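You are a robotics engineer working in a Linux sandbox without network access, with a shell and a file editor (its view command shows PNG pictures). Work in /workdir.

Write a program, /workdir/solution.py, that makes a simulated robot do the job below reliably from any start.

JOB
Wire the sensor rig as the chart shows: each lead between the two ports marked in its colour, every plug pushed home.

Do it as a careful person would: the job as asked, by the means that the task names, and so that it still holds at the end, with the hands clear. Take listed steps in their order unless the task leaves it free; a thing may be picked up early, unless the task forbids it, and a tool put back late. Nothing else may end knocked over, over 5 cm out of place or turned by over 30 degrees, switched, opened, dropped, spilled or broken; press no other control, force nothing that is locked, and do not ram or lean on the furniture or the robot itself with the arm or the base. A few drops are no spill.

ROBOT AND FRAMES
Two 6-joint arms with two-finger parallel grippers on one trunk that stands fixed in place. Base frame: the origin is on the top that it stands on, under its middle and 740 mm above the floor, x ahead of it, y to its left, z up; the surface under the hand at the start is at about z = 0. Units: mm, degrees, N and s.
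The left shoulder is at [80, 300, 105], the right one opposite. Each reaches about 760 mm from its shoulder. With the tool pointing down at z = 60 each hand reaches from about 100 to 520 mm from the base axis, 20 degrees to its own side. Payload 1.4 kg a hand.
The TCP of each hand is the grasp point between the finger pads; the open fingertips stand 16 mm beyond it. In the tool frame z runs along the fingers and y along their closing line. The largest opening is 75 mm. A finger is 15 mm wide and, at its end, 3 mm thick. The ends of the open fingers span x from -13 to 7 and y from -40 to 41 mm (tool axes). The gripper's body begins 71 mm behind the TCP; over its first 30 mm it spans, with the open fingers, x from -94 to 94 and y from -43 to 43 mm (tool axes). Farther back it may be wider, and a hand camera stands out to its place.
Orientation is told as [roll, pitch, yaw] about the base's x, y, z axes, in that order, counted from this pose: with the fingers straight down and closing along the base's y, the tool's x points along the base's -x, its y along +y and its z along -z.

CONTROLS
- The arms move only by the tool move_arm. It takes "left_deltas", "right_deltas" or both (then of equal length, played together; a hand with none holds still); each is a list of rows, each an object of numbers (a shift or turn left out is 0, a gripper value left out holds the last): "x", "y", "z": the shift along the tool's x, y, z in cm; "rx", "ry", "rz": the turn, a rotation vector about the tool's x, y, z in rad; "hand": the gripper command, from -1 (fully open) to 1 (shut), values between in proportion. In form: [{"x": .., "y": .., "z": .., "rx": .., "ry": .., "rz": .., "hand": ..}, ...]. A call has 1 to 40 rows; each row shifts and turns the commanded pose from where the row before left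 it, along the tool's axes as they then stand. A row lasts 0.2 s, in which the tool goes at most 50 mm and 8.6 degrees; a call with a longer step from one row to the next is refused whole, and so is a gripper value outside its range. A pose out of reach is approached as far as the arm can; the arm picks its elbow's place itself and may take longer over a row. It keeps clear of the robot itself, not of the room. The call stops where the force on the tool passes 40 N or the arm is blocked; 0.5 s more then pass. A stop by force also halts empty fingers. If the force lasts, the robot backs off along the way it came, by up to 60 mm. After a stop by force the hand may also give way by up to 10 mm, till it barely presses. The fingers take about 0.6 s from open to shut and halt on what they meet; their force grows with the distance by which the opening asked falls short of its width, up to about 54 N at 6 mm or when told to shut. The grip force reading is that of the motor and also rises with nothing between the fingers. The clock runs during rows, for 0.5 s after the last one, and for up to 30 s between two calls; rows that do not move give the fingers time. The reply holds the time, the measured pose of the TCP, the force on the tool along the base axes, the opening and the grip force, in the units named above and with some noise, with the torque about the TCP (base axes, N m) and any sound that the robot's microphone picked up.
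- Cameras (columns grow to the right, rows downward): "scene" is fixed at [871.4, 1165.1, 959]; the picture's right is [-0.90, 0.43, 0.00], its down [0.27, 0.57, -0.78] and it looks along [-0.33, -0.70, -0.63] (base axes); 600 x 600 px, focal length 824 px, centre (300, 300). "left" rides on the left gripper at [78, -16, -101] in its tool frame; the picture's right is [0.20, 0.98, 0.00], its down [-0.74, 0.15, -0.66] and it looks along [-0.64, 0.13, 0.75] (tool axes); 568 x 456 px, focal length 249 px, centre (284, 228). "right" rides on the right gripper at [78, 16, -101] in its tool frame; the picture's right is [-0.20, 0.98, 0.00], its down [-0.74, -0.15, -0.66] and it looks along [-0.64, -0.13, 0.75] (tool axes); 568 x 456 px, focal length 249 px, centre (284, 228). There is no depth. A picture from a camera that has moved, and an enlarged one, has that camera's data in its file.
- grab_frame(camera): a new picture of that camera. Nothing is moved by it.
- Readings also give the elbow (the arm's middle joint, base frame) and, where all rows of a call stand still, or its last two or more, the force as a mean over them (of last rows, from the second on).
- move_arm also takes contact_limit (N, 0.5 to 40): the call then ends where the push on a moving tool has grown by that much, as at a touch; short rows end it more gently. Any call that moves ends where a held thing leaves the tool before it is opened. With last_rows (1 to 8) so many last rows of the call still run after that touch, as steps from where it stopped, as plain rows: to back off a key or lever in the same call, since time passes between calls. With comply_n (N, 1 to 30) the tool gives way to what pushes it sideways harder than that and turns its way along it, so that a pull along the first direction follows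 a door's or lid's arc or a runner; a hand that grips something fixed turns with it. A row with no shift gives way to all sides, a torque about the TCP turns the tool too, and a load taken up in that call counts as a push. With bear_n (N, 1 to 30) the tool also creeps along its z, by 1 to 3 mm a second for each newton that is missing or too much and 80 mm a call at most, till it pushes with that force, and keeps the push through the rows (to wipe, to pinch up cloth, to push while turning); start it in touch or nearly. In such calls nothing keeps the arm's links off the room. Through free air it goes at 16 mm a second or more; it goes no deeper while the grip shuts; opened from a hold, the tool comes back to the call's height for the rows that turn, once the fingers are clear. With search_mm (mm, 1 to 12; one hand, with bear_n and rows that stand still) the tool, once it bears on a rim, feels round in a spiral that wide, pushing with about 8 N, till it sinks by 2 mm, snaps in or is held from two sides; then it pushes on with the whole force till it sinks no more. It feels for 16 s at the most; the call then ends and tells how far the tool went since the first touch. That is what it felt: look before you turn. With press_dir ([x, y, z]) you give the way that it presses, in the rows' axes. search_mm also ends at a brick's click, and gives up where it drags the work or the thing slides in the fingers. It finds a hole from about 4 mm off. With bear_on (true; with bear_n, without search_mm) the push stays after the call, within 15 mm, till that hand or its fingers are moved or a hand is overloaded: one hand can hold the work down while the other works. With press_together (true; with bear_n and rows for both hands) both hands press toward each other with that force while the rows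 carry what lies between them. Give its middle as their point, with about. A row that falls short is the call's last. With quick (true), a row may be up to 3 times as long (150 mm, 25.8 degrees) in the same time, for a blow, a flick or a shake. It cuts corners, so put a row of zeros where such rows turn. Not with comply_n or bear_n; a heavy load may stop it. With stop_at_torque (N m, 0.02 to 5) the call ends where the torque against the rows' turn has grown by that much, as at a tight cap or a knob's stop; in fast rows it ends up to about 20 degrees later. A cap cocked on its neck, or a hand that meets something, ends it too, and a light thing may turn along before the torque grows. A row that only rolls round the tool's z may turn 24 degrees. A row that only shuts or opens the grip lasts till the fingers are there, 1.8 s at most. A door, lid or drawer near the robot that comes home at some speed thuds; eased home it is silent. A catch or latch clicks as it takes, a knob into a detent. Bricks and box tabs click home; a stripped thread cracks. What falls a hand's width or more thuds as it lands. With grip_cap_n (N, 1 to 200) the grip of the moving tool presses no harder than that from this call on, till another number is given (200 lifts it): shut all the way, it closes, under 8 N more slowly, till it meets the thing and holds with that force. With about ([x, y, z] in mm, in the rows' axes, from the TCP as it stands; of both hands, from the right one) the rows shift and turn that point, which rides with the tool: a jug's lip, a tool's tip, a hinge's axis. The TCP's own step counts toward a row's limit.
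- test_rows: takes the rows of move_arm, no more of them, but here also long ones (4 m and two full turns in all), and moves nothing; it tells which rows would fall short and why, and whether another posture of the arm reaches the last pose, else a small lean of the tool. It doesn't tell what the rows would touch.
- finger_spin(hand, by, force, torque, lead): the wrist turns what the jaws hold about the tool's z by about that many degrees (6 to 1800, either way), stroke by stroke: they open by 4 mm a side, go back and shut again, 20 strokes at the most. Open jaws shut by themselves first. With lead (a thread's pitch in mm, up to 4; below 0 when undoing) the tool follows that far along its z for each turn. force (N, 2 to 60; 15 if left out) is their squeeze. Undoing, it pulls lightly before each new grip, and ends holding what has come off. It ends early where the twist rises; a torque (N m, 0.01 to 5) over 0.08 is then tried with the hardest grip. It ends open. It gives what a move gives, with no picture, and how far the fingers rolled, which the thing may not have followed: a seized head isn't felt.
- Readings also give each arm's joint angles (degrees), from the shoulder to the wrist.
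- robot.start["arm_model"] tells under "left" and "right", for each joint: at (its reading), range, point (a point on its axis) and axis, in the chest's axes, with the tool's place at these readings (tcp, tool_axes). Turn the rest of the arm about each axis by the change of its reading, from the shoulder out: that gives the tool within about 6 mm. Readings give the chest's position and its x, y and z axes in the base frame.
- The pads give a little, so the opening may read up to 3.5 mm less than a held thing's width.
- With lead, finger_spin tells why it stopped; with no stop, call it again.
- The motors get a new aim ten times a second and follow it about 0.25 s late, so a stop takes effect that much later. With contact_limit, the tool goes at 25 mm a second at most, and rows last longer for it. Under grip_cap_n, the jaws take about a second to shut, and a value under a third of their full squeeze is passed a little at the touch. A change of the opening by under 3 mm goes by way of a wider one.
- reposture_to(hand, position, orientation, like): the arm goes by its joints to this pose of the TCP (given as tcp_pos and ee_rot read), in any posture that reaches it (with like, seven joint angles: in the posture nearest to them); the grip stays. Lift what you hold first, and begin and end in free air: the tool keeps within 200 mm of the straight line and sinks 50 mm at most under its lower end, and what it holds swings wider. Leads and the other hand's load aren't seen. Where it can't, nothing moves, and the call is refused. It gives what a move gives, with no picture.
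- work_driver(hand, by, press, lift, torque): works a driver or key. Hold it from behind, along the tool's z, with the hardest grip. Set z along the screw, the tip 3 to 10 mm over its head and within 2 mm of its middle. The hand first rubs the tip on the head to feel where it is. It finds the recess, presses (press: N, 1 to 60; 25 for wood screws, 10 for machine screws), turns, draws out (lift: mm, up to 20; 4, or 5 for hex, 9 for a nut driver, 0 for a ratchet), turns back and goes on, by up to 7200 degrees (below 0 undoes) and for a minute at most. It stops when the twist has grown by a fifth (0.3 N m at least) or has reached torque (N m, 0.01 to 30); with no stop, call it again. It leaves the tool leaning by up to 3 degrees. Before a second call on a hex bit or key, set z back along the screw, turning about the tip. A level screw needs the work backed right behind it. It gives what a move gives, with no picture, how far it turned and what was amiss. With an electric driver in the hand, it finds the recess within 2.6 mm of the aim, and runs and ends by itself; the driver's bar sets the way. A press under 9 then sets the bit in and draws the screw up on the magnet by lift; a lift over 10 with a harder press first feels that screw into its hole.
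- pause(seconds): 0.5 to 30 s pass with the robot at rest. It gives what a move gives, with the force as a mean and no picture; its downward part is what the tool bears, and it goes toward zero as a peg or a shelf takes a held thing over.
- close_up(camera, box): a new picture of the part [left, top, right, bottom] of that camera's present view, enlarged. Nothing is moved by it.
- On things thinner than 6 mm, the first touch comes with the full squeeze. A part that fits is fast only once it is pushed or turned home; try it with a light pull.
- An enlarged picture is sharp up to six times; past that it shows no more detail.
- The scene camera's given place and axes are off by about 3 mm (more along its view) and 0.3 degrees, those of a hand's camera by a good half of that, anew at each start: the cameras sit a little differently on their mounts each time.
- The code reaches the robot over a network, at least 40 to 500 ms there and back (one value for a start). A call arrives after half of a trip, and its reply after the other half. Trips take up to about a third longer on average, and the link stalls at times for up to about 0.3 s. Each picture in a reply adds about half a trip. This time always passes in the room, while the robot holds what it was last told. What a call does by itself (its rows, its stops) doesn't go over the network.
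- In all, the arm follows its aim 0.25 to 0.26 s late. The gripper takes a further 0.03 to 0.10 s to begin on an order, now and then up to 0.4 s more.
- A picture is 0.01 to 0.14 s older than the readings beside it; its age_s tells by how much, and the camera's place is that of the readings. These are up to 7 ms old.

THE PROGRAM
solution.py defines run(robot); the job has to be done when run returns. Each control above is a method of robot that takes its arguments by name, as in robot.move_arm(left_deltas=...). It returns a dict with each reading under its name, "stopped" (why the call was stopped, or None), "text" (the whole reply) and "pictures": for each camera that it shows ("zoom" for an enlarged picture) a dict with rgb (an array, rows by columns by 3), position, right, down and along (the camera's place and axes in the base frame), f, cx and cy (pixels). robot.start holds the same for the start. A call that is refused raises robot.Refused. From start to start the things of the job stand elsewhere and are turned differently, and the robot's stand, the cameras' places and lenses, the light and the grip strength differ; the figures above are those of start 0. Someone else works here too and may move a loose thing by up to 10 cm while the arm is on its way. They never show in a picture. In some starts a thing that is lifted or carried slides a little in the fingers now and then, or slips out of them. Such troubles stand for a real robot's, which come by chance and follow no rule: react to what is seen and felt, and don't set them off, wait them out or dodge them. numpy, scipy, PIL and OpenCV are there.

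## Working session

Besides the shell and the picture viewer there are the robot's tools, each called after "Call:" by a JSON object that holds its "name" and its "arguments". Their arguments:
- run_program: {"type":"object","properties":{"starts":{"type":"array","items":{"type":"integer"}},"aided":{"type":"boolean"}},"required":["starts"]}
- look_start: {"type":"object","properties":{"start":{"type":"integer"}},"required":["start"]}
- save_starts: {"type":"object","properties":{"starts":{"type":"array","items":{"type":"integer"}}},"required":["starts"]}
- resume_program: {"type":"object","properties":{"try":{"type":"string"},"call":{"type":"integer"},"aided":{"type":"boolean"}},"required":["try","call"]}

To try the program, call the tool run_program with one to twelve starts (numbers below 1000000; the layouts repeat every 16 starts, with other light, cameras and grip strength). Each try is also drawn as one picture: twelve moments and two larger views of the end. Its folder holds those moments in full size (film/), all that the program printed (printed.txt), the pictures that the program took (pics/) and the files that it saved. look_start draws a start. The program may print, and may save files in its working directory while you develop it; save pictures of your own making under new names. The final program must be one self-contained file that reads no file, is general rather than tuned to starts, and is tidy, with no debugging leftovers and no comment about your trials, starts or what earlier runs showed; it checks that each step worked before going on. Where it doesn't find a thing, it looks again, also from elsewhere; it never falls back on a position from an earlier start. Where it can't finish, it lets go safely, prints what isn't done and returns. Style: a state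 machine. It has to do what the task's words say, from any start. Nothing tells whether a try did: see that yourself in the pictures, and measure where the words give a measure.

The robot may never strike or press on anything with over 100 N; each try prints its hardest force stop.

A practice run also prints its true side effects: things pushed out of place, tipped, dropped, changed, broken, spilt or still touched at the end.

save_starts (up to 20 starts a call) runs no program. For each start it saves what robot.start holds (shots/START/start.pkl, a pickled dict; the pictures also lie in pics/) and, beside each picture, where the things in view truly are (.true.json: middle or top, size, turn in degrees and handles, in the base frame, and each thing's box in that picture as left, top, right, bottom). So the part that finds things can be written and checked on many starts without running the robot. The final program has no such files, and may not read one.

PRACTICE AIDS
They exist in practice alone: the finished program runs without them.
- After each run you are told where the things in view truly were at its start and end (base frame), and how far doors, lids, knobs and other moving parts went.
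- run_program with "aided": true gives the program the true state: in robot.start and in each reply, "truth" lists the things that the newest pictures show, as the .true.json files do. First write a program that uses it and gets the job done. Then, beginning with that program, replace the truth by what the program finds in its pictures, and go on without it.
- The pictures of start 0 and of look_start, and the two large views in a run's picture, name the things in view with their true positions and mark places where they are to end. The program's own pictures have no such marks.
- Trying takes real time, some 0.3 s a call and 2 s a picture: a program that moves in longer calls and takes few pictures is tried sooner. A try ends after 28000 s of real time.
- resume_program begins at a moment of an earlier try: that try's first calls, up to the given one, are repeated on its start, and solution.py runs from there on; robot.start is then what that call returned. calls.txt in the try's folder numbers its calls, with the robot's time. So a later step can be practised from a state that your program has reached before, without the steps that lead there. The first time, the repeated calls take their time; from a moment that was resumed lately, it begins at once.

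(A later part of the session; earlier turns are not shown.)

View /workdir/v/a.png

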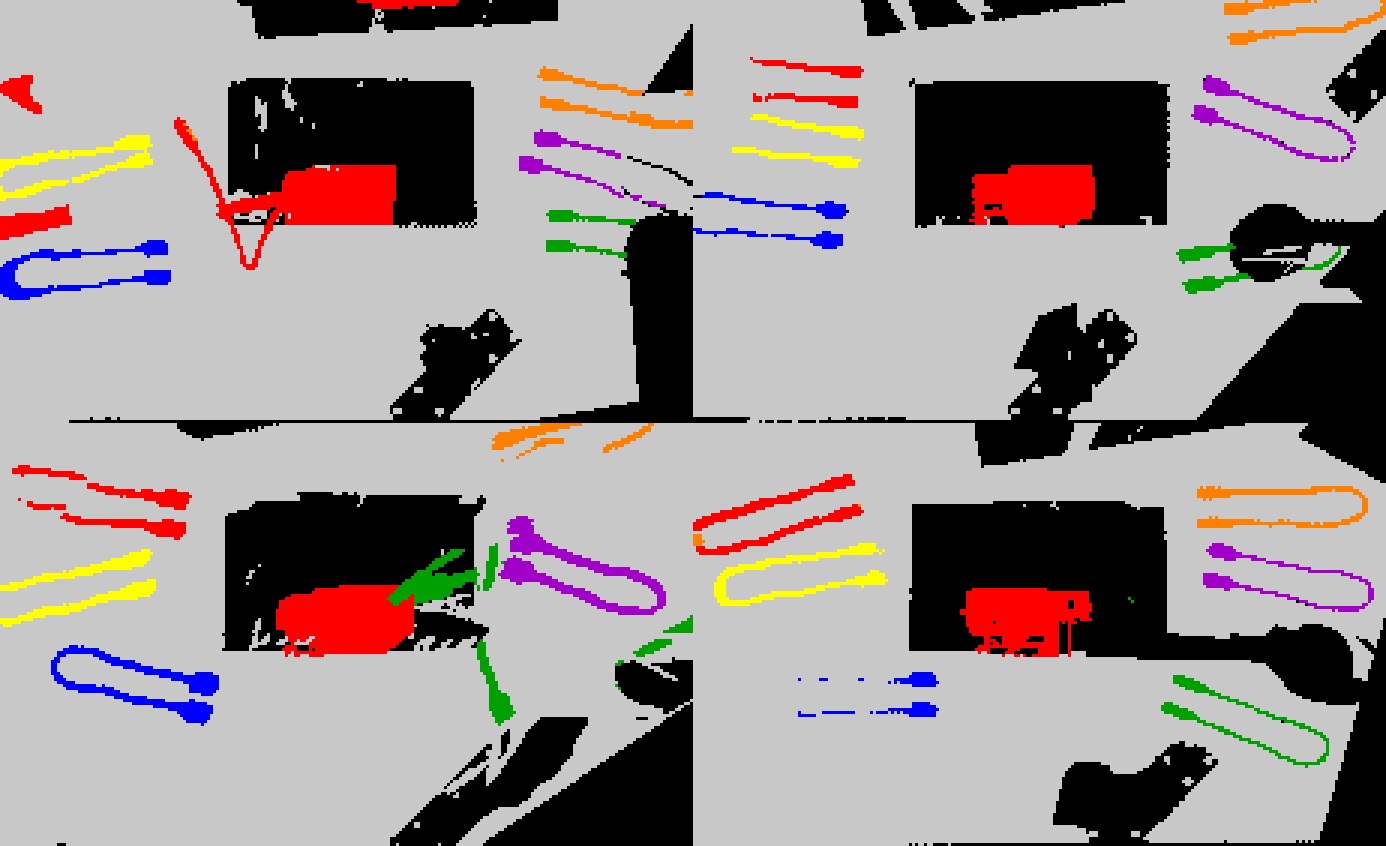

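```bash
cd /workdir; wc -l src/*.py dev/dbg.py; cat src/1_base.py src/2_view.py
```

```text
  152 src/1_base.py
  251 src/2_view.py
  291 src/3_plug.py
  297 src/4_arm.py
  201 src/5_plan.py
  452 src/6_job.py
  107 dev/dbg.py
 1751 total
"""Wire the sensor rig as its chart shows.

The left arm does the work; the right one is parked out of its way.  The arm first
finds the rig and calibrates itself on the rig's ports.  It then takes each plug
from the table, turns it upright in a light grip against a side wall of the rig,
lines it up over its port and pushes until it snaps home.

Lengths are in mm, angles in degrees, forces in N.  Unless said otherwise, places
are in the rig's frame: origin on the table under the rig's middle, x along the
rows of ports, y toward the data logger, z up.
"""
from collections import namedtuple
from functools import cached_property
from itertools import product

import cv2
import numpy as np
from scipy.optimize import least_squares
from scipy.spatial.transform import Rotation

# ------------------------------------------------------------------ the parts

# A kind of plug: the body's width and thickness, the length of the metal tip,
# and the size of the white rim round the port that takes it.
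Kind = namedtuple("Kind", "width thickness tip rim")
USB = Kind(17.0, 10.0, 9.0, (6.5, 14.0))
SYNC = Kind(11.0, 11.0, 14.0, (5.4, 5.4))
POWER = Kind(12.0, 12.0, 10.0, (7.4, 7.4))
JACK = Kind(14.0, 14.0, 30.0, (8.3, 8.3))
BODY = 30.0
SLEEVE = 10.0

TOP = 40.0
PORTS = np.array([(x, 45.0, TOP) for x in (-120, -72, -24, 24, 72, 120)]
                 + [(x, -49.0, TOP) for x in (-132, -84, -24, 24, 84, 132)])
PORT_KINDS = [USB, SYNC, POWER, USB, JACK, SYNC, USB, SYNC, POWER, JACK, USB, SYNC]

# The rig's blocks as (lowest corner, highest corner).
LOGGER = np.array([(-149, 25, 0), (149, 89, TOP)])
CAMERA_A = np.array([(-153, -91, 0), (-63, -33, TOP)])
AMPLIFIER = np.array([(-45, -91, 0), (45, -33, TOP)])
CAMERA_B = np.array([(63, -91, 0), (153, -33, TOP)])
PLATE = np.array([(-175, -100, 0), (175, 100, 8.0)])
BLOCKS = (LOGGER, CAMERA_A, AMPLIFIER, CAMERA_B, PLATE)

# The chart is a view of the rig from above, drawn on a sheet that leans back.
CHART_PORTS = PORTS * [1.2, 1.2, 0.0]
CHART_LEAN = 60.0
CHART_HALF = np.array([212.0, 156.0])
CHART_GUESS = np.array([0.0, 260.0, 0.0, 0.0, 0.0])

# Each paint as (hue, tolerance of the hue, least saturation).
PAINTS = {"red": (5, 11, 0.60), "orange": (23, 6.5, 0.70), "yellow": (47, 7, 0.66),
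          "green": (122, 30, 0.38), "blue": (223, 18, 0.42), "purple": (273, 22, 0.36),
          "teal": (182, 18, 0.40)}
LEAD_COLOURS = ("red", "orange", "yellow", "green", "blue", "purple")
BARE = 1
LABELS = {colour: BARE + 1 + i for i, colour in enumerate(LEAD_COLOURS)}
# In a map of a paint, the value of pixels that tell nothing either way.
UNSURE = 0.5
WOOD = np.array([1.0, 0.82, 0.545])

UP = np.array([0.0, 0.0, 1.0])


# ------------------------------------------------------------------- geometry

def unit(v):
    v = np.asarray(v, float)
    return v / np.linalg.norm(v, axis=-1, keepdims=True)


def wrap(angle):
    return (angle + 180.0) % 360.0 - 180.0


def azimuth(v):
    return np.degrees(np.arctan2(v[..., 1], v[..., 0]))


def heading(angle):
    a = np.radians(angle)
    return np.stack([np.cos(a), np.sin(a), np.zeros_like(a)], -1)


def euler(order, *angles):
    angles = np.stack(np.broadcast_arrays(*angles), -1).astype(float)
    turns = Rotation.from_euler(order, angles.reshape(-1, len(order)), degrees=True)
    return turns.as_matrix().reshape(angles.shape[:-1] + (3, 3))


def turn_vector(R):
    return Rotation.from_matrix(R).as_rotvec()


def frame(R=np.eye(3), p=(0.0, 0.0, 0.0)):
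    """The 4 x 4 pose (or a stack of them) with these axes and this origin."""
    R, p = np.asarray(R, float), np.asarray(p, float)
    T = np.zeros(np.broadcast_shapes(R.shape[:-2], p.shape[:-1]) + (4, 4))
    T[..., :3, :3], T[..., :3, 3], T[..., 3, 3] = R, p, 1.0
    return T


def nudge(x):
    """The pose for a shift x[:3] and a rotation vector x[3:]."""
    return frame(Rotation.from_rotvec(x[3:6], degrees=True).as_matrix(), x[:3])


def shifted(T, by):
    return frame(T[..., :3, :3], T[..., :3, 3] + by)


def placed(R, point, target):
    """The pose with axes R that brings its own `point` to `target`."""
    return frame(R, target - R @ np.asarray(point, float))


def apply(T, points):
    return np.asarray(points, float) @ T[:3, :3].T + T[:3, 3]


def invert(T):
    return np.linalg.inv(T)


def between(A, B, shares):
    """Poses on the straight way from A to B."""
    spin = turn_vector(A[:3, :3].T @ B[:3, :3])
    R = A[:3, :3] @ Rotation.from_rotvec(np.outer(shares, spin)).as_matrix()
    return frame(R, A[:3, 3] + np.outer(shares, B[:3, 3] - A[:3, 3]))


def separation(A, B):
    """The distance and the angle between two poses."""
    cosine = (np.sum(A[:3, :3] * B[:3, :3]) - 1) / 2
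    return np.linalg.norm(A[:3, 3] - B[:3, 3]), np.degrees(np.arccos(np.clip(cosine, -1, 1)))


def tool_axes(facing, tilt, roll=0.0):
    """Fingers down, the camera's side toward the azimuth `facing` and lifted by `tilt`."""
    return euler("ZXY", facing, roll, -np.asarray(tilt, float)) @ np.diag([1.0, -1.0, -1.0])


def box_distance(points, box):
    beyond = np.maximum(box[0] - points, points - box[1])
    return np.linalg.norm(np.maximum(beyond, 0), axis=-1) + np.minimum(beyond.max(-1), 0)


def corners(box):
    return np.array(list(product(*box.T)))


# ------------------------------------------------------------------- pictures

class View:
    """A picture and the pose of its camera."""

    def __init__(self, rgb, pose, focal, centre):
        self.rgb, self.pose, self.focal, self.centre = rgb, pose, focal, np.asarray(centre, float)
        self.size = np.array(rgb.shape[1::-1])

    @cached_property
    def shades(self):
        return self.rgb.astype(np.float32)

    @cached_property
    def labels(self):
        """For each pixel BARE, a lead colour's label, or 0 where it is neither."""
        labels = BARE * wood_mask(self.rgb).astype(np.uint8)
        for colour, label in LABELS.items():
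            labels[cv2.morphologyEx(paint_mask(self.rgb, colour), cv2.MORPH_OPEN, np.ones((2, 2))) > 0] = label
        return labels

    def labels_at(self, points, spread):
        """The highest label within about `spread` of each point; 0 outside the picture."""
        seen = self.shows(points)
        if not seen.any():
            return np.zeros(seen.shape, np.uint8)
        size = 1 + 2 * int(spread * np.median(self.scale(points[seen])))
        columns, rows = np.moveaxis(np.round(self.project(points) * seen[..., None]).astype(int), -1, 0)
        return cv2.dilate(self.labels, np.ones((size, size), np.uint8))[rows, columns] * seen

    def moved(self, pose):
        return View(self.rgb, pose, self.focal, self.centre)

    def local(self, points):
        return (np.asarray(points, float) - self.pose[:3, 3]) @ self.pose[:3, :3]

    def project(self, points):
        p = self.local(points)
        return self.centre + self.focal * p[..., :2] / np.maximum(p[..., 2:], 1.0)

    def scale(self, points):
        """Pixels to the millimetre at these points."""
        return self.focal / np.maximum(self.local(points)[..., 2], 1.0)

    def shows(self, points, margin=0.0):
        u = self.project(points)
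        inside = np.all((u >= margin) & (u <= self.size - 1 - margin), -1)
        return inside & (self.local(points)[..., 2] > 1.0)

    def rays(self, pixels):
        u = (np.asarray(pixels, float) - self.centre) / self.focal
        return np.concatenate([u, np.ones_like(u[..., :1])], -1) @ self.pose[:3, :3].T

    def on_level(self, pixels, height):
        rays, origin = self.rays(pixels), self.pose[:3, 3]
        return origin + rays * ((height - origin[2]) / np.minimum(rays[..., 2:], -1e-3))

    def flat(self, plane, half, step, image=None):
        """The picture as it lies on the x-y plane of the pose `plane`, and the grid there."""
        xs, ys = (np.arange(-h, h + step / 2, step) for h in half)
        grid = apply(plane, np.stack([*np.meshgrid(xs, ys), np.zeros((len(ys), len(xs)))], -1))
        image = self.rgb if image is None else image
        blur = 0.4 * step * self.scale(plane[:3, 3])
        if 0.6 < blur < 10:
            image = cv2.GaussianBlur(image, (0, 0), blur)
        return cv2.remap(image, self.project(grid).astype(np.float32), None, cv2.INTER_LINEAR), grid


def camera_pose(picture):
    axes = np.array([picture["right"], picture["down"], picture["along"]], float).T
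    return frame(Rotation.from_matrix(axes).as_matrix(), picture["position"])


def hsv(rgb):
    return cv2.split(cv2.cvtColor(rgb.astype(np.float32) / 255, cv2.COLOR_RGB2HSV))


def wood_mask(rgb):
    hue, saturation, value = hsv(rgb)
    return (abs(hue - 36) < 14) & (abs(saturation - 0.47) < 0.2) & (abs(value - 0.6) < 0.38)


def white_balance(rgb):
    """Gains that take a camera's colour cast off the wooden table."""
    wood = wood_mask(rgb)
    if wood.mean() < 0.03:
        return np.ones(3)
    gains = WOOD / np.median(rgb[wood] / rgb[wood][:, :1], 0)
    return gains / gains.max()


def paint_mask(rgb, colour, leeway=0.0):
    middle, tolerance, least = PAINTS[colour]
    hue, saturation, value = hsv(rgb)
    mask = (abs(wrap(hue - middle)) < tolerance + leeway) & (saturation > least) & (saturation * value > 0.06)
    return mask.astype(np.uint8)


def paint_map(rgb, colour, leeway=0.0):
    """The paint as 1 and the rest as 0, but UNSURE where it is too dark to tell."""
    return np.where(paint_mask(rgb, colour, leeway), 1, UNSURE * (rgb.max(2) < 22)).astype(np.float32)


def peaks(image, least, apart):
    """Sub-pixel places (column, row) and heights of an image's peaks, highest first."""
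    tallest = cv2.dilate(image, np.ones((2 * apart + 1,) * 2, np.uint8))
    rows, cols = np.nonzero(((image >= tallest) & (image > least))[1:-1, 1:-1])
    found = []
    for r, c in sorted(zip(rows + 1, cols + 1), key=lambda at: -image[at]):
        if all(max(abs(c - u[0]), abs(r - u[1])) > apart for u, _ in found):
            shift = [0.5 * (a - b) / min(a + b - 2 * m, -1e-6)
                     for a, m, b in (image[r, c - 1:c + 2], image[r - 1:r + 2, c])]
            found.append((np.array([c, r]) + shift, float(image[r, c])))
    return found


def at_pixels(image, pixels):
    pixels = np.asarray(pixels, np.float32)
    rows = pixels.reshape(len(pixels) if pixels.ndim > 2 else 1, -1, 2)
    values = cv2.remap(np.asarray(image, np.float32), rows, None, cv2.INTER_LINEAR)
    return values.reshape(pixels.shape[:-1] + image.shape[2:])


# ---------------------------------------------------------- the rig, the chart

def rig_guesses(view):
    """Rough poses of the rig, from its red amplifier and its teal camera beside it."""
    image, grid = view.flat(frame(p=(300, 200, TOP / 2)), (600, 600), 4.0)
    middles = {}
    for colour in ("red", "teal"):
        mask = cv2.morphologyEx(paint_mask(image, colour), cv2.MORPH_CLOSE, np.ones((3, 3)))
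        mask = cv2.morphologyEx(mask, cv2.MORPH_OPEN, np.ones((5, 5)))
        _, _, stats, centres = cv2.connectedComponentsWithStats(mask)
        middles[colour] = [at_pixels(grid, c) for c, s in zip(centres[1:], stats[1:])
                           if 2000 < 16 * s[4] < 16000]
    for red, teal in product(middles["red"], middles["teal"]):
        if 75 < np.linalg.norm(teal - red) < 145:
            between_them = (AMPLIFIER.mean(0) + CAMERA_B.mean(0)) / 2
            yield placed(euler("Z", azimuth(teal - red)), between_them, (red + teal) / 2)


def port_pattern(kind, step, blur):
    """What a port looks like from above: a black hole in a thin white rim."""
    half = np.array(kind.rim) / 2
    x, y = np.meshgrid(*(np.arange(-n, n + 1) * step for n in np.round((half + 2.0) / step)))
    outside = np.maximum(abs(x) - half[0], abs(y) - half[1]) if kind is USB else np.hypot(x, y) - half[0]
    width = np.hypot(0.3, blur)
    rim = 0.2 / width * np.exp(-0.5 * (outside / width) ** 2)
    return (rim + 0.1 * np.tanh(outside / width)).astype(np.float32)


def port_sightings(view, port, reach):
    """Places near where the port should be that look like it, each with its likeness."""
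    step, kind = 0.25, PORT_KINDS[port]
    if not view.shows(PORTS[port], -reach * view.scale(PORTS[port])):
        return []
    pattern = port_pattern(kind, step, 0.7 / view.scale(PORTS[port]))
    half = (np.array(pattern.shape[::-1]) - 1) / 2 * step + reach
    image, _ = view.flat(frame(p=PORTS[port]), half, step, view.rgb.min(2))
    likeness = cv2.matchTemplate(image.astype(np.float32), pattern, cv2.TM_CCOEFF_NORMED)
    return [(PORTS[port] + [*(u * step - reach), 0], score) for u, score in peaks(likeness, 0.5, 8)[:3]]


def find_ports(view, reach):
    """The pixels of those ports that agree on one small shift, turn and scale of the rig."""
    seen = [(port, place, score) for port in range(len(PORTS))
            for place, score in port_sightings(view, port, reach)]
    if len(seen) < 3:
        return {}
    ports, places, scores = (np.array(column) for column in zip(*seen))
    model, found = PORTS[ports, :2] @ [1, 1j], places[:, :2] @ [1, 1j]
    slack, best, best_score = 1.0 + 0.12 * reach, {}, 0.0
    for a, b in product(range(len(seen)), repeat=2):
        if ports[a] >= ports[b]:
            continue
        factor = (found[b] - found[a]) / (model[b] - model[a])
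        misses = abs(found[a] + factor * (model - model[a]) - found)
        agreeing = {ports[i]: i for i in np.argsort(scores) if misses[i] < slack}
        score = sum(scores[i] - 0.3 * misses[i] / slack for i in agreeing.values())
        if abs(factor - 1) < 0.15 and len(agreeing) >= 3 and score > best_score:
            best, best_score = agreeing, score
    return {int(port): view.project(places[i]) for port, i in best.items()}


def refit_camera(view, pixels, freedom=20.0):
    """The view with its camera moved so that the ports fall on their pixels."""
    points, seen = PORTS[list(pixels)], np.array(list(pixels.values()))

    def misses(x):
        off = (view.moved(view.pose @ nudge(x)).project(points) - seen) / view.scale(points)[:, None]
        return np.r_[off.ravel() / 0.3, x[:3] / freedom, x[3:] / (0.1 * freedom)]

    return view.moved(view.pose @ nudge(least_squares(misses, np.zeros(6), loss="soft_l1").x))


def chart_pose(x):
    """The pose of the sheet's middle for its x, y, azimuth and a change of lean and height."""
    x, y, facing, lean, rise = np.moveaxis(np.asarray(x, float), -1, 0)
    height = CHART_HALF[1] * np.sin(np.radians(CHART_LEAN + lean)) + rise
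    return frame(euler("ZX", facing, CHART_LEAN + lean), np.stack([x, y, height], -1))


def chart_marks(view):
    """The pixels of round, coloured marks in white rims that stand behind the rig."""
    image, grid = view.flat(chart_pose(CHART_GUESS), CHART_HALF + (230, 60), 1.0)
    whiteness = image.min(2).astype(np.float32)
    ring = heading(np.arange(0, 360, 15))[:, :2]
    marks = []
    for colour in LEAD_COLOURS:
        mask = cv2.morphologyEx(paint_mask(image, colour), cv2.MORPH_CLOSE, np.ones((2, 2)))
        depth = cv2.GaussianBlur(cv2.distanceTransform(mask, cv2.DIST_L2, 5), (0, 0), 1.0)
        for u, radius in peaks(depth, 2.4, 8)[:80]:
            profile = at_pixels(whiteness, u + np.arange(radius, 2.2 * radius + 2, 0.5)[:, None, None] * ring)
            if radius < 9 and np.percentile(profile.max(0), 20) - at_pixels(whiteness, u) > 25:
                marks.append(view.project(at_pixels(grid, u)))
    return np.array(marks)


def find_chart(view):
    """The pose of the sheet whose drawn ports fall on the marks in the view, or None."""
    marks = chart_marks(view)
    if len(marks) < 7:
        return None

    def offsets(x):
        sheets = chart_pose(x)
        points = CHART_PORTS @ np.swapaxes(sheets[..., :3, :3], -1, -2) + sheets[..., None, :3, 3]
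        every = (view.project(points)[..., None, :] - marks) / view.scale(points)[..., None, None]
        nearest = np.argmin(np.sum(every ** 2, -1), -1)
        return np.take_along_axis(every, nearest[..., None, None], -2)[..., 0, :]

    trials = CHART_GUESS + np.array(list(product(range(-210, 211, 10), range(-60, 81, 10), range(-24, 25, 6), [0], [0])))
    scores = np.minimum(np.linalg.norm(offsets(trials), axis=-1), 20).sum(-1)
    fits = [least_squares(lambda x: np.r_[offsets(x).ravel(), x[3:] / 3], trial, loss="arctan", f_scale=5.0, max_nfev=20)
            for trial in trials[np.argsort(scores)[:6]]]
    best = min(fits, key=lambda fit: fit.cost).x
    return chart_pose(best) if np.sum(np.linalg.norm(offsets(best), axis=-1) < 3.0) >= 8 else None


def read_chart(view, sheet):
    """The two ports that are marked in each colour, or None if the view doesn't show them all."""
    wiring = {}
    for port, place in enumerate(apply(sheet, CHART_PORTS)):
        patch, _ = view.flat(frame(sheet[:3, :3], place), (2, 2), 0.5)
        hue, saturation, value = (part.item() for part in hsv(patch.mean((0, 1), keepdims=True)))
        miss, colour = min((abs(wrap(hue - PAINTS[c][0])) / PAINTS[c][1], c) for c in LEAD_COLOURS)
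        if miss > 1.3 or saturation < 0.6 * PAINTS[colour][2] or value < 0.2:
            return None
        wiring.setdefault(colour, []).append(port)
    paired = all(len(ports) == 2 and PORT_KINDS[ports[0]] is PORT_KINDS[ports[1]] for ports in wiring.values())
    return wiring if paired else None
```

```bash
cd /workdir; cat src/3_plug.py
```

```text
# ---------------------------------------------------------- plugs in pictures
# A plug's pose has its origin in the body's middle, x toward the tip, y across the width.

Fit = namedtuple("Fit", "pose quality")

# The place between the pads where a plug is taken, in the tool's frame.
PINCH = np.array([-4.0, 0.0, 11.0])
FINGERTIP = np.array([(-13.0, 0.0, 16.0), (7.0, 0.0, 16.0)])
# Points on a plug's axis before and behind its body: only the cable's end shows the paint.
BEYOND_ENDS = np.array([[(end * x, 0.0, 0.0) for x in range(18, 29, 2)] for end in (1, -1)])


def plug_parts(kind):
    """Points whose convex hulls are the body, the cable's sleeve and the metal tip."""
    def ring(x, radius):
        return heading(np.arange(0, 360, 15.0))[:, [2, 0, 1]] * radius + [x, 0, 0]

    ends, metal = (BODY / 2, BODY / 2 + kind.tip), np.array(kind.rim) / 2 - 1
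    if kind is USB:
        ball = unit([v for v in product((0, 1, 2), repeat=3) if max(v) == 2])
        corner = np.array([BODY, kind.width, kind.thickness]) / 2 - 1.9 + 1.7 * ball
        body = np.vstack([corner * signs for signs in product((-1, 1), repeat=3)])
        tip = np.array(list(product(ends, (-metal[1], metal[1]), (-metal[0], metal[0]))))
    else:
        body = np.vstack([ring(end * (BODY / 2 - 0.1 - inset), kind.width / 2 - 0.75 + inset)
                          for end in (-1, 1) for inset in (0, 0.6)])
        tip = np.vstack([ring(x, metal[0]) for x in ends])
    return body, np.vstack([ring(-BODY / 2, 3.6), ring(-BODY / 2 - SLEEVE, 2.3)]), tip


PARTS = {kind: plug_parts(kind) for kind in (USB, SYNC, POWER, JACK)}


def tip_of(kind):
    return np.array([BODY / 2 + kind.tip, 0.0, 0.0])


def seated(port, spin=0.0):
    """The pose of a plug that is home in its port."""
    return frame(euler("ZY", spin, 90.0), PORTS[port] + UP * BODY / 2)


def plug_angle(held):
    """How far a held plug points from the fingers' direction toward the camera's side."""
    return float(np.degrees(np.arctan2(held[0, 0], held[2, 0])))


def overhang(held):
    """How far a held plug's body stands out beyond the fingertips."""
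    return BODY / 2 - apply(invert(held), FINGERTIP)[:, 0].max()


def outline(view, pose, kind):
    """Points of the plug's model on the paint's outline, and the outward directions in the picture."""
    hulls = []
    for part in PARTS[kind]:
        pixels = view.project(apply(pose, part)).astype(np.float32)
        order = cv2.convexHull(pixels, returnPoints=False)[:, 0]
        hulls.append((part[np.r_[order, order[0]]], pixels[np.r_[order, order[0]]]))
    if apply(invert(pose), view.pose[:3, 3])[0] < BODY / 2:
        hulls.pop()
    scale, points, normals = view.scale(pose[:3, 3]), [], []
    for loop, pixels in hulls[:2]:
        sides = np.diff(pixels, axis=0)
        walked = np.r_[0, np.cumsum(np.linalg.norm(sides, axis=1) + 1e-6)]
        marks = np.arange(0, walked[-1], 1.3 * scale)
        side = np.searchsorted(walked, marks, "right") - 1
        share = ((marks - walked[side]) / np.diff(walked)[side])[:, None]
        free = np.array([all(cv2.pointPolygonTest(other, place, True) < -0.8 * scale
                             for _, other in hulls if other is not pixels)
                         for place in (pixels[side] + share * sides[side]).tolist()])
        points.append((loop[side] + share * (loop[side + 1] - loop[side]))[free])
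        normals.append(unit(sides[side][:, ::-1] * [1, -1] + 1e-9)[free])
    return np.vstack(points), np.vstack(normals)


def edge_offsets(view, mask, pixels, normals, reach):
    """How far along each normal the paint ends, in pixels; NaN where it doesn't within reach."""
    reach, band = int(np.ceil(reach)), 4
    steps = np.arange(-reach - band, reach + band + 1)
    lines = pixels[:, None] + steps[None, :, None] * normals[:, None]
    total = np.cumsum(at_pixels(mask, lines), 1)
    drop = (2 * total[:, band:-band] - total[:, :-2 * band] - total[:, 2 * band:]) / band
    best = np.argmax(drop - 0.2 * abs(steps[band:-band]) / reach, 1)
    change = np.sum(np.diff(at_pixels(view.shades, lines), axis=1) ** 2, -1)
    middles = steps[:-1] + 0.5
    offsets = steps[band + best] + 0.5
    for _ in range(2):
        weights = change * np.exp(-0.5 * ((middles - offsets[:, None]) / 1.5) ** 2) + 1e-9
        offsets = weights @ middles / weights.sum(1)
    return np.where(drop[np.arange(len(best)), best] > 0.6, offsets, np.nan)


def fit_outline(view, mask, kind, expected, spread, start=(0, 0, 0, 0, 0, 0)):
    """Fit the plug's outline to the paint, with its pose within about `spread` of `expected`."""
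    x, quality = np.array(start, float), 0.0
    for reach in (4.0, 2.5, 1.2, 0.7):
        pose = expected @ nudge(x)
        if not view.shows(pose[:3, 3]) or view.local(pose[:3, 3])[2] < 60:
            return Fit(pose, 0.0)
        points, normals = outline(view, pose, kind)
        scale, pixels = view.scale(pose[:3, 3]), view.project(apply(pose, points))
        offsets = edge_offsets(view, mask, pixels, normals, max(reach * scale, 2))
        found = np.isfinite(offsets)
        if found.sum() < 12:
            return Fit(pose, 0.0)
        hidden = ~found & (at_pixels(mask, pixels) == UNSURE)
        levels, noise = (np.sum(pixels * normals, 1) + offsets)[found], max(0.14 * reach * scale, 0.7)

        def misses(y):
            off = np.sum(view.project(apply(expected @ nudge(y), points[found])) * normals[found], 1) - levels
            return np.r_[np.sign(off) * np.sqrt(np.log1p((off / noise) ** 2)), 2.5 * y / spread]

        result = least_squares(misses, x, x_scale=[1, 1, 1, 4, 3, 3], max_nfev=8, ftol=1e-3)
        x, quality = result.x, np.sum(abs(result.fun[:-6]) < 1.4) / (len(points) - 0.6 * hidden.sum())
    pose = expected @ nudge(x)
    ahead, behind = at_pixels(mask, view.project(apply(pose, BEYOND_ENDS))).mean(1)
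    return Fit(pose, quality * (1.0 if behind > ahead + 0.1 else 0.5))


def hull_mask(view, points, grow=0):
    """The pixels that the convex hull of these points covers."""
    mask = np.zeros(view.rgb.shape[:2], np.uint8)
    ahead = points[view.local(points)[:, 2] > 20]
    if len(ahead) > 2:
        hull = cv2.convexHull(np.clip(view.project(ahead), -2e4, 2e4).astype(np.int32))
        cv2.fillConvexPoly(mask, hull, 1)
        if grow >= 1:
            cv2.polylines(mask, [hull], True, 1, 2 * int(grow))
    return mask > 0


def support(points):
    """The height of the table or the rig under these points."""
    heights = np.zeros(np.shape(points)[:-1])
    for low, high in BLOCKS:
        over = np.all((points[..., :2] > low[:2]) & (points[..., :2] < high[:2]), -1)
        heights = np.maximum(heights, over * high[2])
    return heights


def resting_place(view, pixel, lift):
    """Where a thing seen at this pixel is, if its middle is `lift` above what it lies on."""
    on_top = view.on_level(pixel, TOP + lift)
    if support(on_top) == TOP:
        return on_top
    return view.on_level(pixel, min(support(view.on_level(pixel, lift)), PLATE[1, 2]) + lift)


def lowered(view, pose, kind):
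    """The pose moved along the line of sight until the plug rests on something, if that is near."""
    sight = pose[:3, 3] - view.pose[:3, 3]
    shifts = np.arange(-0.3, 0.07, 0.002)[:, None] * sight
    points = apply(pose, np.vstack([part[::3] for part in PARTS[kind]])) + shifts[:, None]
    depth = np.max([-points[..., 2]] + [-1.5 - box_distance(points, block) for block in BLOCKS[:-1]]
                   + [-box_distance(points, PLATE)], 0).max(-1)
    return shifted(pose, shifts[np.argmax(depth > 0)]) if depth.max() > 0 else pose


def thick_spots(view, mask, kind):
    """Places where the paint is as thick as a plug's body, the most plug-like first."""
    mask = cv2.morphologyEx((mask > UNSURE).astype(np.uint8), cv2.MORPH_CLOSE, np.ones((2, 2), np.uint8))
    depth = cv2.GaussianBlur(cv2.distanceTransform(mask, cv2.DIST_L2, 5), (0, 0), 1.0)
    spots = []
    for pixel, radius in peaks(depth, 1.4, 3):
        place = resting_place(view, pixel, kind.thickness / 2)
        radius = (radius + 0.2) / view.scale(place)
        if 2.9 < radius < 1.1 * kind.width and all(np.linalg.norm(place - p) > 22 for _, p in spots):
            spots.append((abs(np.log(radius / (0.45 * kind.width))), place))
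    return [place for _, place in sorted(spots, key=lambda spot: spot[0])]


def lying_poses(view, mask, kind, near):
    """The best poses for a plug that lies flat near this place, one for each way round."""
    image, grid = view.flat(frame(p=near), (48, 48), 1.0, mask.astype(np.float32))
    x, y = np.meshgrid(*[np.arange(-30.0, 31.0)] * 2)
    ranked = []
    for facing in np.arange(0, 360, 10.0):
        along, across = np.moveaxis(np.stack([x, y], -1) @ euler("Z", facing)[:2, :2], -1, 0)
        outside = np.maximum(abs(along) - BODY / 2, abs(across) - kind.width / 2)
        sleeve = (abs(along + BODY / 2 + SLEEVE / 2) <= SLEEVE / 2 + 2) & (abs(across) < 3.5)
        pattern = np.where(sleeve | (outside < 0), 1.0, -0.7 * ((outside > 1.5) & (outside < 8)))
        scores = cv2.matchTemplate(image, pattern.astype(np.float32), cv2.TM_CCORR)
        _, score, _, (column, row) = cv2.minMaxLoc(scores)
        ranked.append((score, facing, grid[row + 30, column + 30]))
    ranked.sort(key=lambda entry: -entry[0])
    reverse = next(entry for entry in ranked if abs(wrap(entry[1] - ranked[0][1])) > 120)
    return [frame(euler("Z", facing), resting_place(view, view.project(place), kind.thickness / 2))
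            for _, facing, place in (ranked[0], reverse)]


def fit_loose_plug(view, mask, kind, near):
    """The pose of a loose plug near this place: lying flat, or else on its edge or leaning."""
    def best(*fits):
        return max(fits, key=lambda fit: fit.quality)

    flat, rolls = lying_poses(view, mask, kind, near), 1.0 if kind is USB else 0.01
    spread = np.array([30, 30, 1.2, 5 * rolls, 3, 30])
    fit = best(*(fit_outline(view, mask, kind, pose, spread) for pose in flat))
    if kind is USB and fit.quality < 0.85:
        edge = frame(euler("X", 90.0), UP * (kind.width - kind.thickness) / 2)
        fit = best(fit, *(fit_outline(view, mask, kind, pose @ edge, spread[[0, 2, 1, 3, 5, 4]]) for pose in flat))
    if fit.quality < 0.75:
        spread = np.array([30, 30, 20, 80 * rolls, 40, 30])
        leans = [(0, 35), (0, -35)] + [(45, 0), (-45, 0)] * (kind is USB)
        other = best(*(fit_outline(view, mask, kind, pose, spread, [0, 0, 0, roll, pitch, 0])
                       for pose in flat for roll, pitch in leans))
        if other.quality > fit.quality + 0.1:
            return Fit(lowered(view, other.pose, kind), other.quality)
    return fit


def contrast(view, direction, blur):
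    """How sharply the picture changes along this direction, from 0 to 1."""
    shades = cv2.GaussianBlur(np.log(view.shades + 10), (0, 0), blur)
    slope = sum(cv2.Sobel(shades, cv2.CV_32F, *order) * part / 8 for order, part in zip(((1, 0), (0, 1)), direction))
    step = 2.5 * blur * np.linalg.norm(slope, axis=-1)
    return step / (step + 0.3)


def plug_edges(kind, on_edge):
    """Edges of a plug that is seen from its z side, as rows of points.

    Each end of a part gives its near and its far rim; then come the parts' flanks.
    """
    order = slice(None, None, -1 if on_edge else 1)
    body = np.array([kind.width, kind.thickness])[order] / 2 - 0.4
    metal = np.array(kind.rim[::-1])[order] / 2 - 1
    end, tip, flat = BODY / 2 - 0.4, BODY / 2 + kind.tip, kind is USB

    def rims(x, half, across, flat):
        across = np.array(across)
        rise = half[1] * (1.0 if flat else np.sqrt(1 - across ** 2))
        return [np.stack(np.broadcast_arrays(x, half[0] * across, side * rise), -1) for side in (1, -1)]

    def flanks(xs, halves, rise):
        return [np.linspace(*np.c_[xs, np.multiply(side, halves), [side * rise * flat] * 2], 6) for side in (-1, 1)]

    middle, sides = np.linspace(-0.6, 0.7, 6), np.outer((-1, 1), np.array([0.55, 0.65, 0.75]) + 0.17 * flat).ravel()
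    ends = (rims(tip - 0.2, metal * (1.0 if flat else 0.5), middle, flat) + rims(end, body, sides, flat)
            + rims(-end, body, (-0.7, -0.6, 0.6, 0.68, 0.76, 0.84), flat) + rims(-end, body, middle, flat)
            + rims(-BODY / 2 - SLEEVE, (2.4, 2.4), middle, False))
    return np.array(ends + flanks((tip - 2, tip - 0.5 * kind.tip), [metal[0]] * 2, metal[1])
                    + flanks((13, 8), [body[0] + 0.3] * 2, body[1] - 1.3) + flanks((-19, -24), (3.1, 2.4), 0)
                    + [np.linspace((-12, 0, body[1]), (10, 0, body[1]), 6)])


def fit_held_plug(view, mask, kind, tool, expected, spread):
    """The held plug's pose in the tool's frame, from the edges of its parts.

    It may differ from the expected pose by about `spread`: in its angle, along its axis,
    across it and toward a finger.  The quality is how much of it shows the paint.
    """
    on_edge = abs(expected[1, 1]) < 0.7
    roll = frame(euler("X", 90.0 * on_edge))
    expected, camera = expected @ invert(roll), apply(invert(tool), view.pose[:3, 3])
    edges = plug_edges(kind, on_edge) * [1, 1, np.sign(apply(invert(expected), camera)[2])]
    middle, ahead = view.project(apply(tool @ expected, [(0, 0, 0), (5, 0, 0)]))
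    along, scale = unit(ahead - middle), view.scale(apply(tool, PINCH))
    nose = np.array([BODY / 2, 0, 0])
    sight = unit(apply(expected, nose) - camera)
    moves = np.array([unit(np.cross([0, 1, 0], sight)), sight, [0, 1, 0]])

    def poses_of(x):
        return placed(euler("Y", x[:, 0]) @ expected[:3, :3], nose, apply(expected, nose) + x[:, 1:] @ moves)

    def judge(x, blur):
        poses = poses_of(x)
        world = tool @ poses
        pixels = view.project(np.einsum("nij,kmj->knmi", world[:, :3, :3], edges, optimize=True) + world[:, None, :3, 3])
        before = np.sum((camera - poses[:, :3, 3]) * poses[:, :3, 0], -1)[:, None, None]
        tip, front, rear = (np.where(shows, pixels[far], pixels[far - 1]) for shows, far in (
            (before > tip_of(kind)[0], 1), (before > BODY / 2, 3), (before < -BODY / 2, 5)))
        ends, sides = contrast(view, along, blur), contrast(view, along[::-1] * [1, -1], blur)
        soft, step = cv2.GaussianBlur(mask, (0, 0), blur), 2 * blur * along
        terms = [(10, ends, tip), (10, ends, front), (8, ends, rear), (8, ends, pixels[6]), (10, ends, pixels[8]),
                 (8, soft, front - step), (-8, soft, front + step), (4, soft, rear + step), (-4, soft, rear - step),
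                 (6, soft, pixels[16])] + [(5, sides, flank) for flank in pixels[10:16]]
        shift = (poses[:, :3, 3] - expected[:3, 3]) @ expected[:3, :3]
        strays = np.c_[x[:, 0], shift[:, [0, 2, 1]]] / spread
        return (sum(weight * at_pixels(image, places).mean(-1) for weight, image, places in terms)
                - 0.5 * np.sum(strays ** 2, -1)), at_pixels(mask, pixels[16]).mean(-1)

    random = np.random.default_rng(0)
    x = random.normal(size=(8000, 4)) * [1.3 * spread[0], spread[1] + 0.3 * spread[0], spread[2], spread[3]]
    for blur, kept in ((1.0, 150), (0.6, 80), (0.35, 40), (0.22, 25), (0.16, 15)):
        scores, paint = judge(x, max(blur * scale, 0.8))
        best = np.argsort(-scores)[:kept]
        pose, quality = poses_of(x[best[:10]].mean(0, keepdims=True))[0], paint[best[0]]
        x = x[random.choice(best, 2500)] + random.normal(size=(2500, 4)) * blur * [3, 0.6, 2.5, 0.5]
    return Fit(pose @ roll, quality)
```

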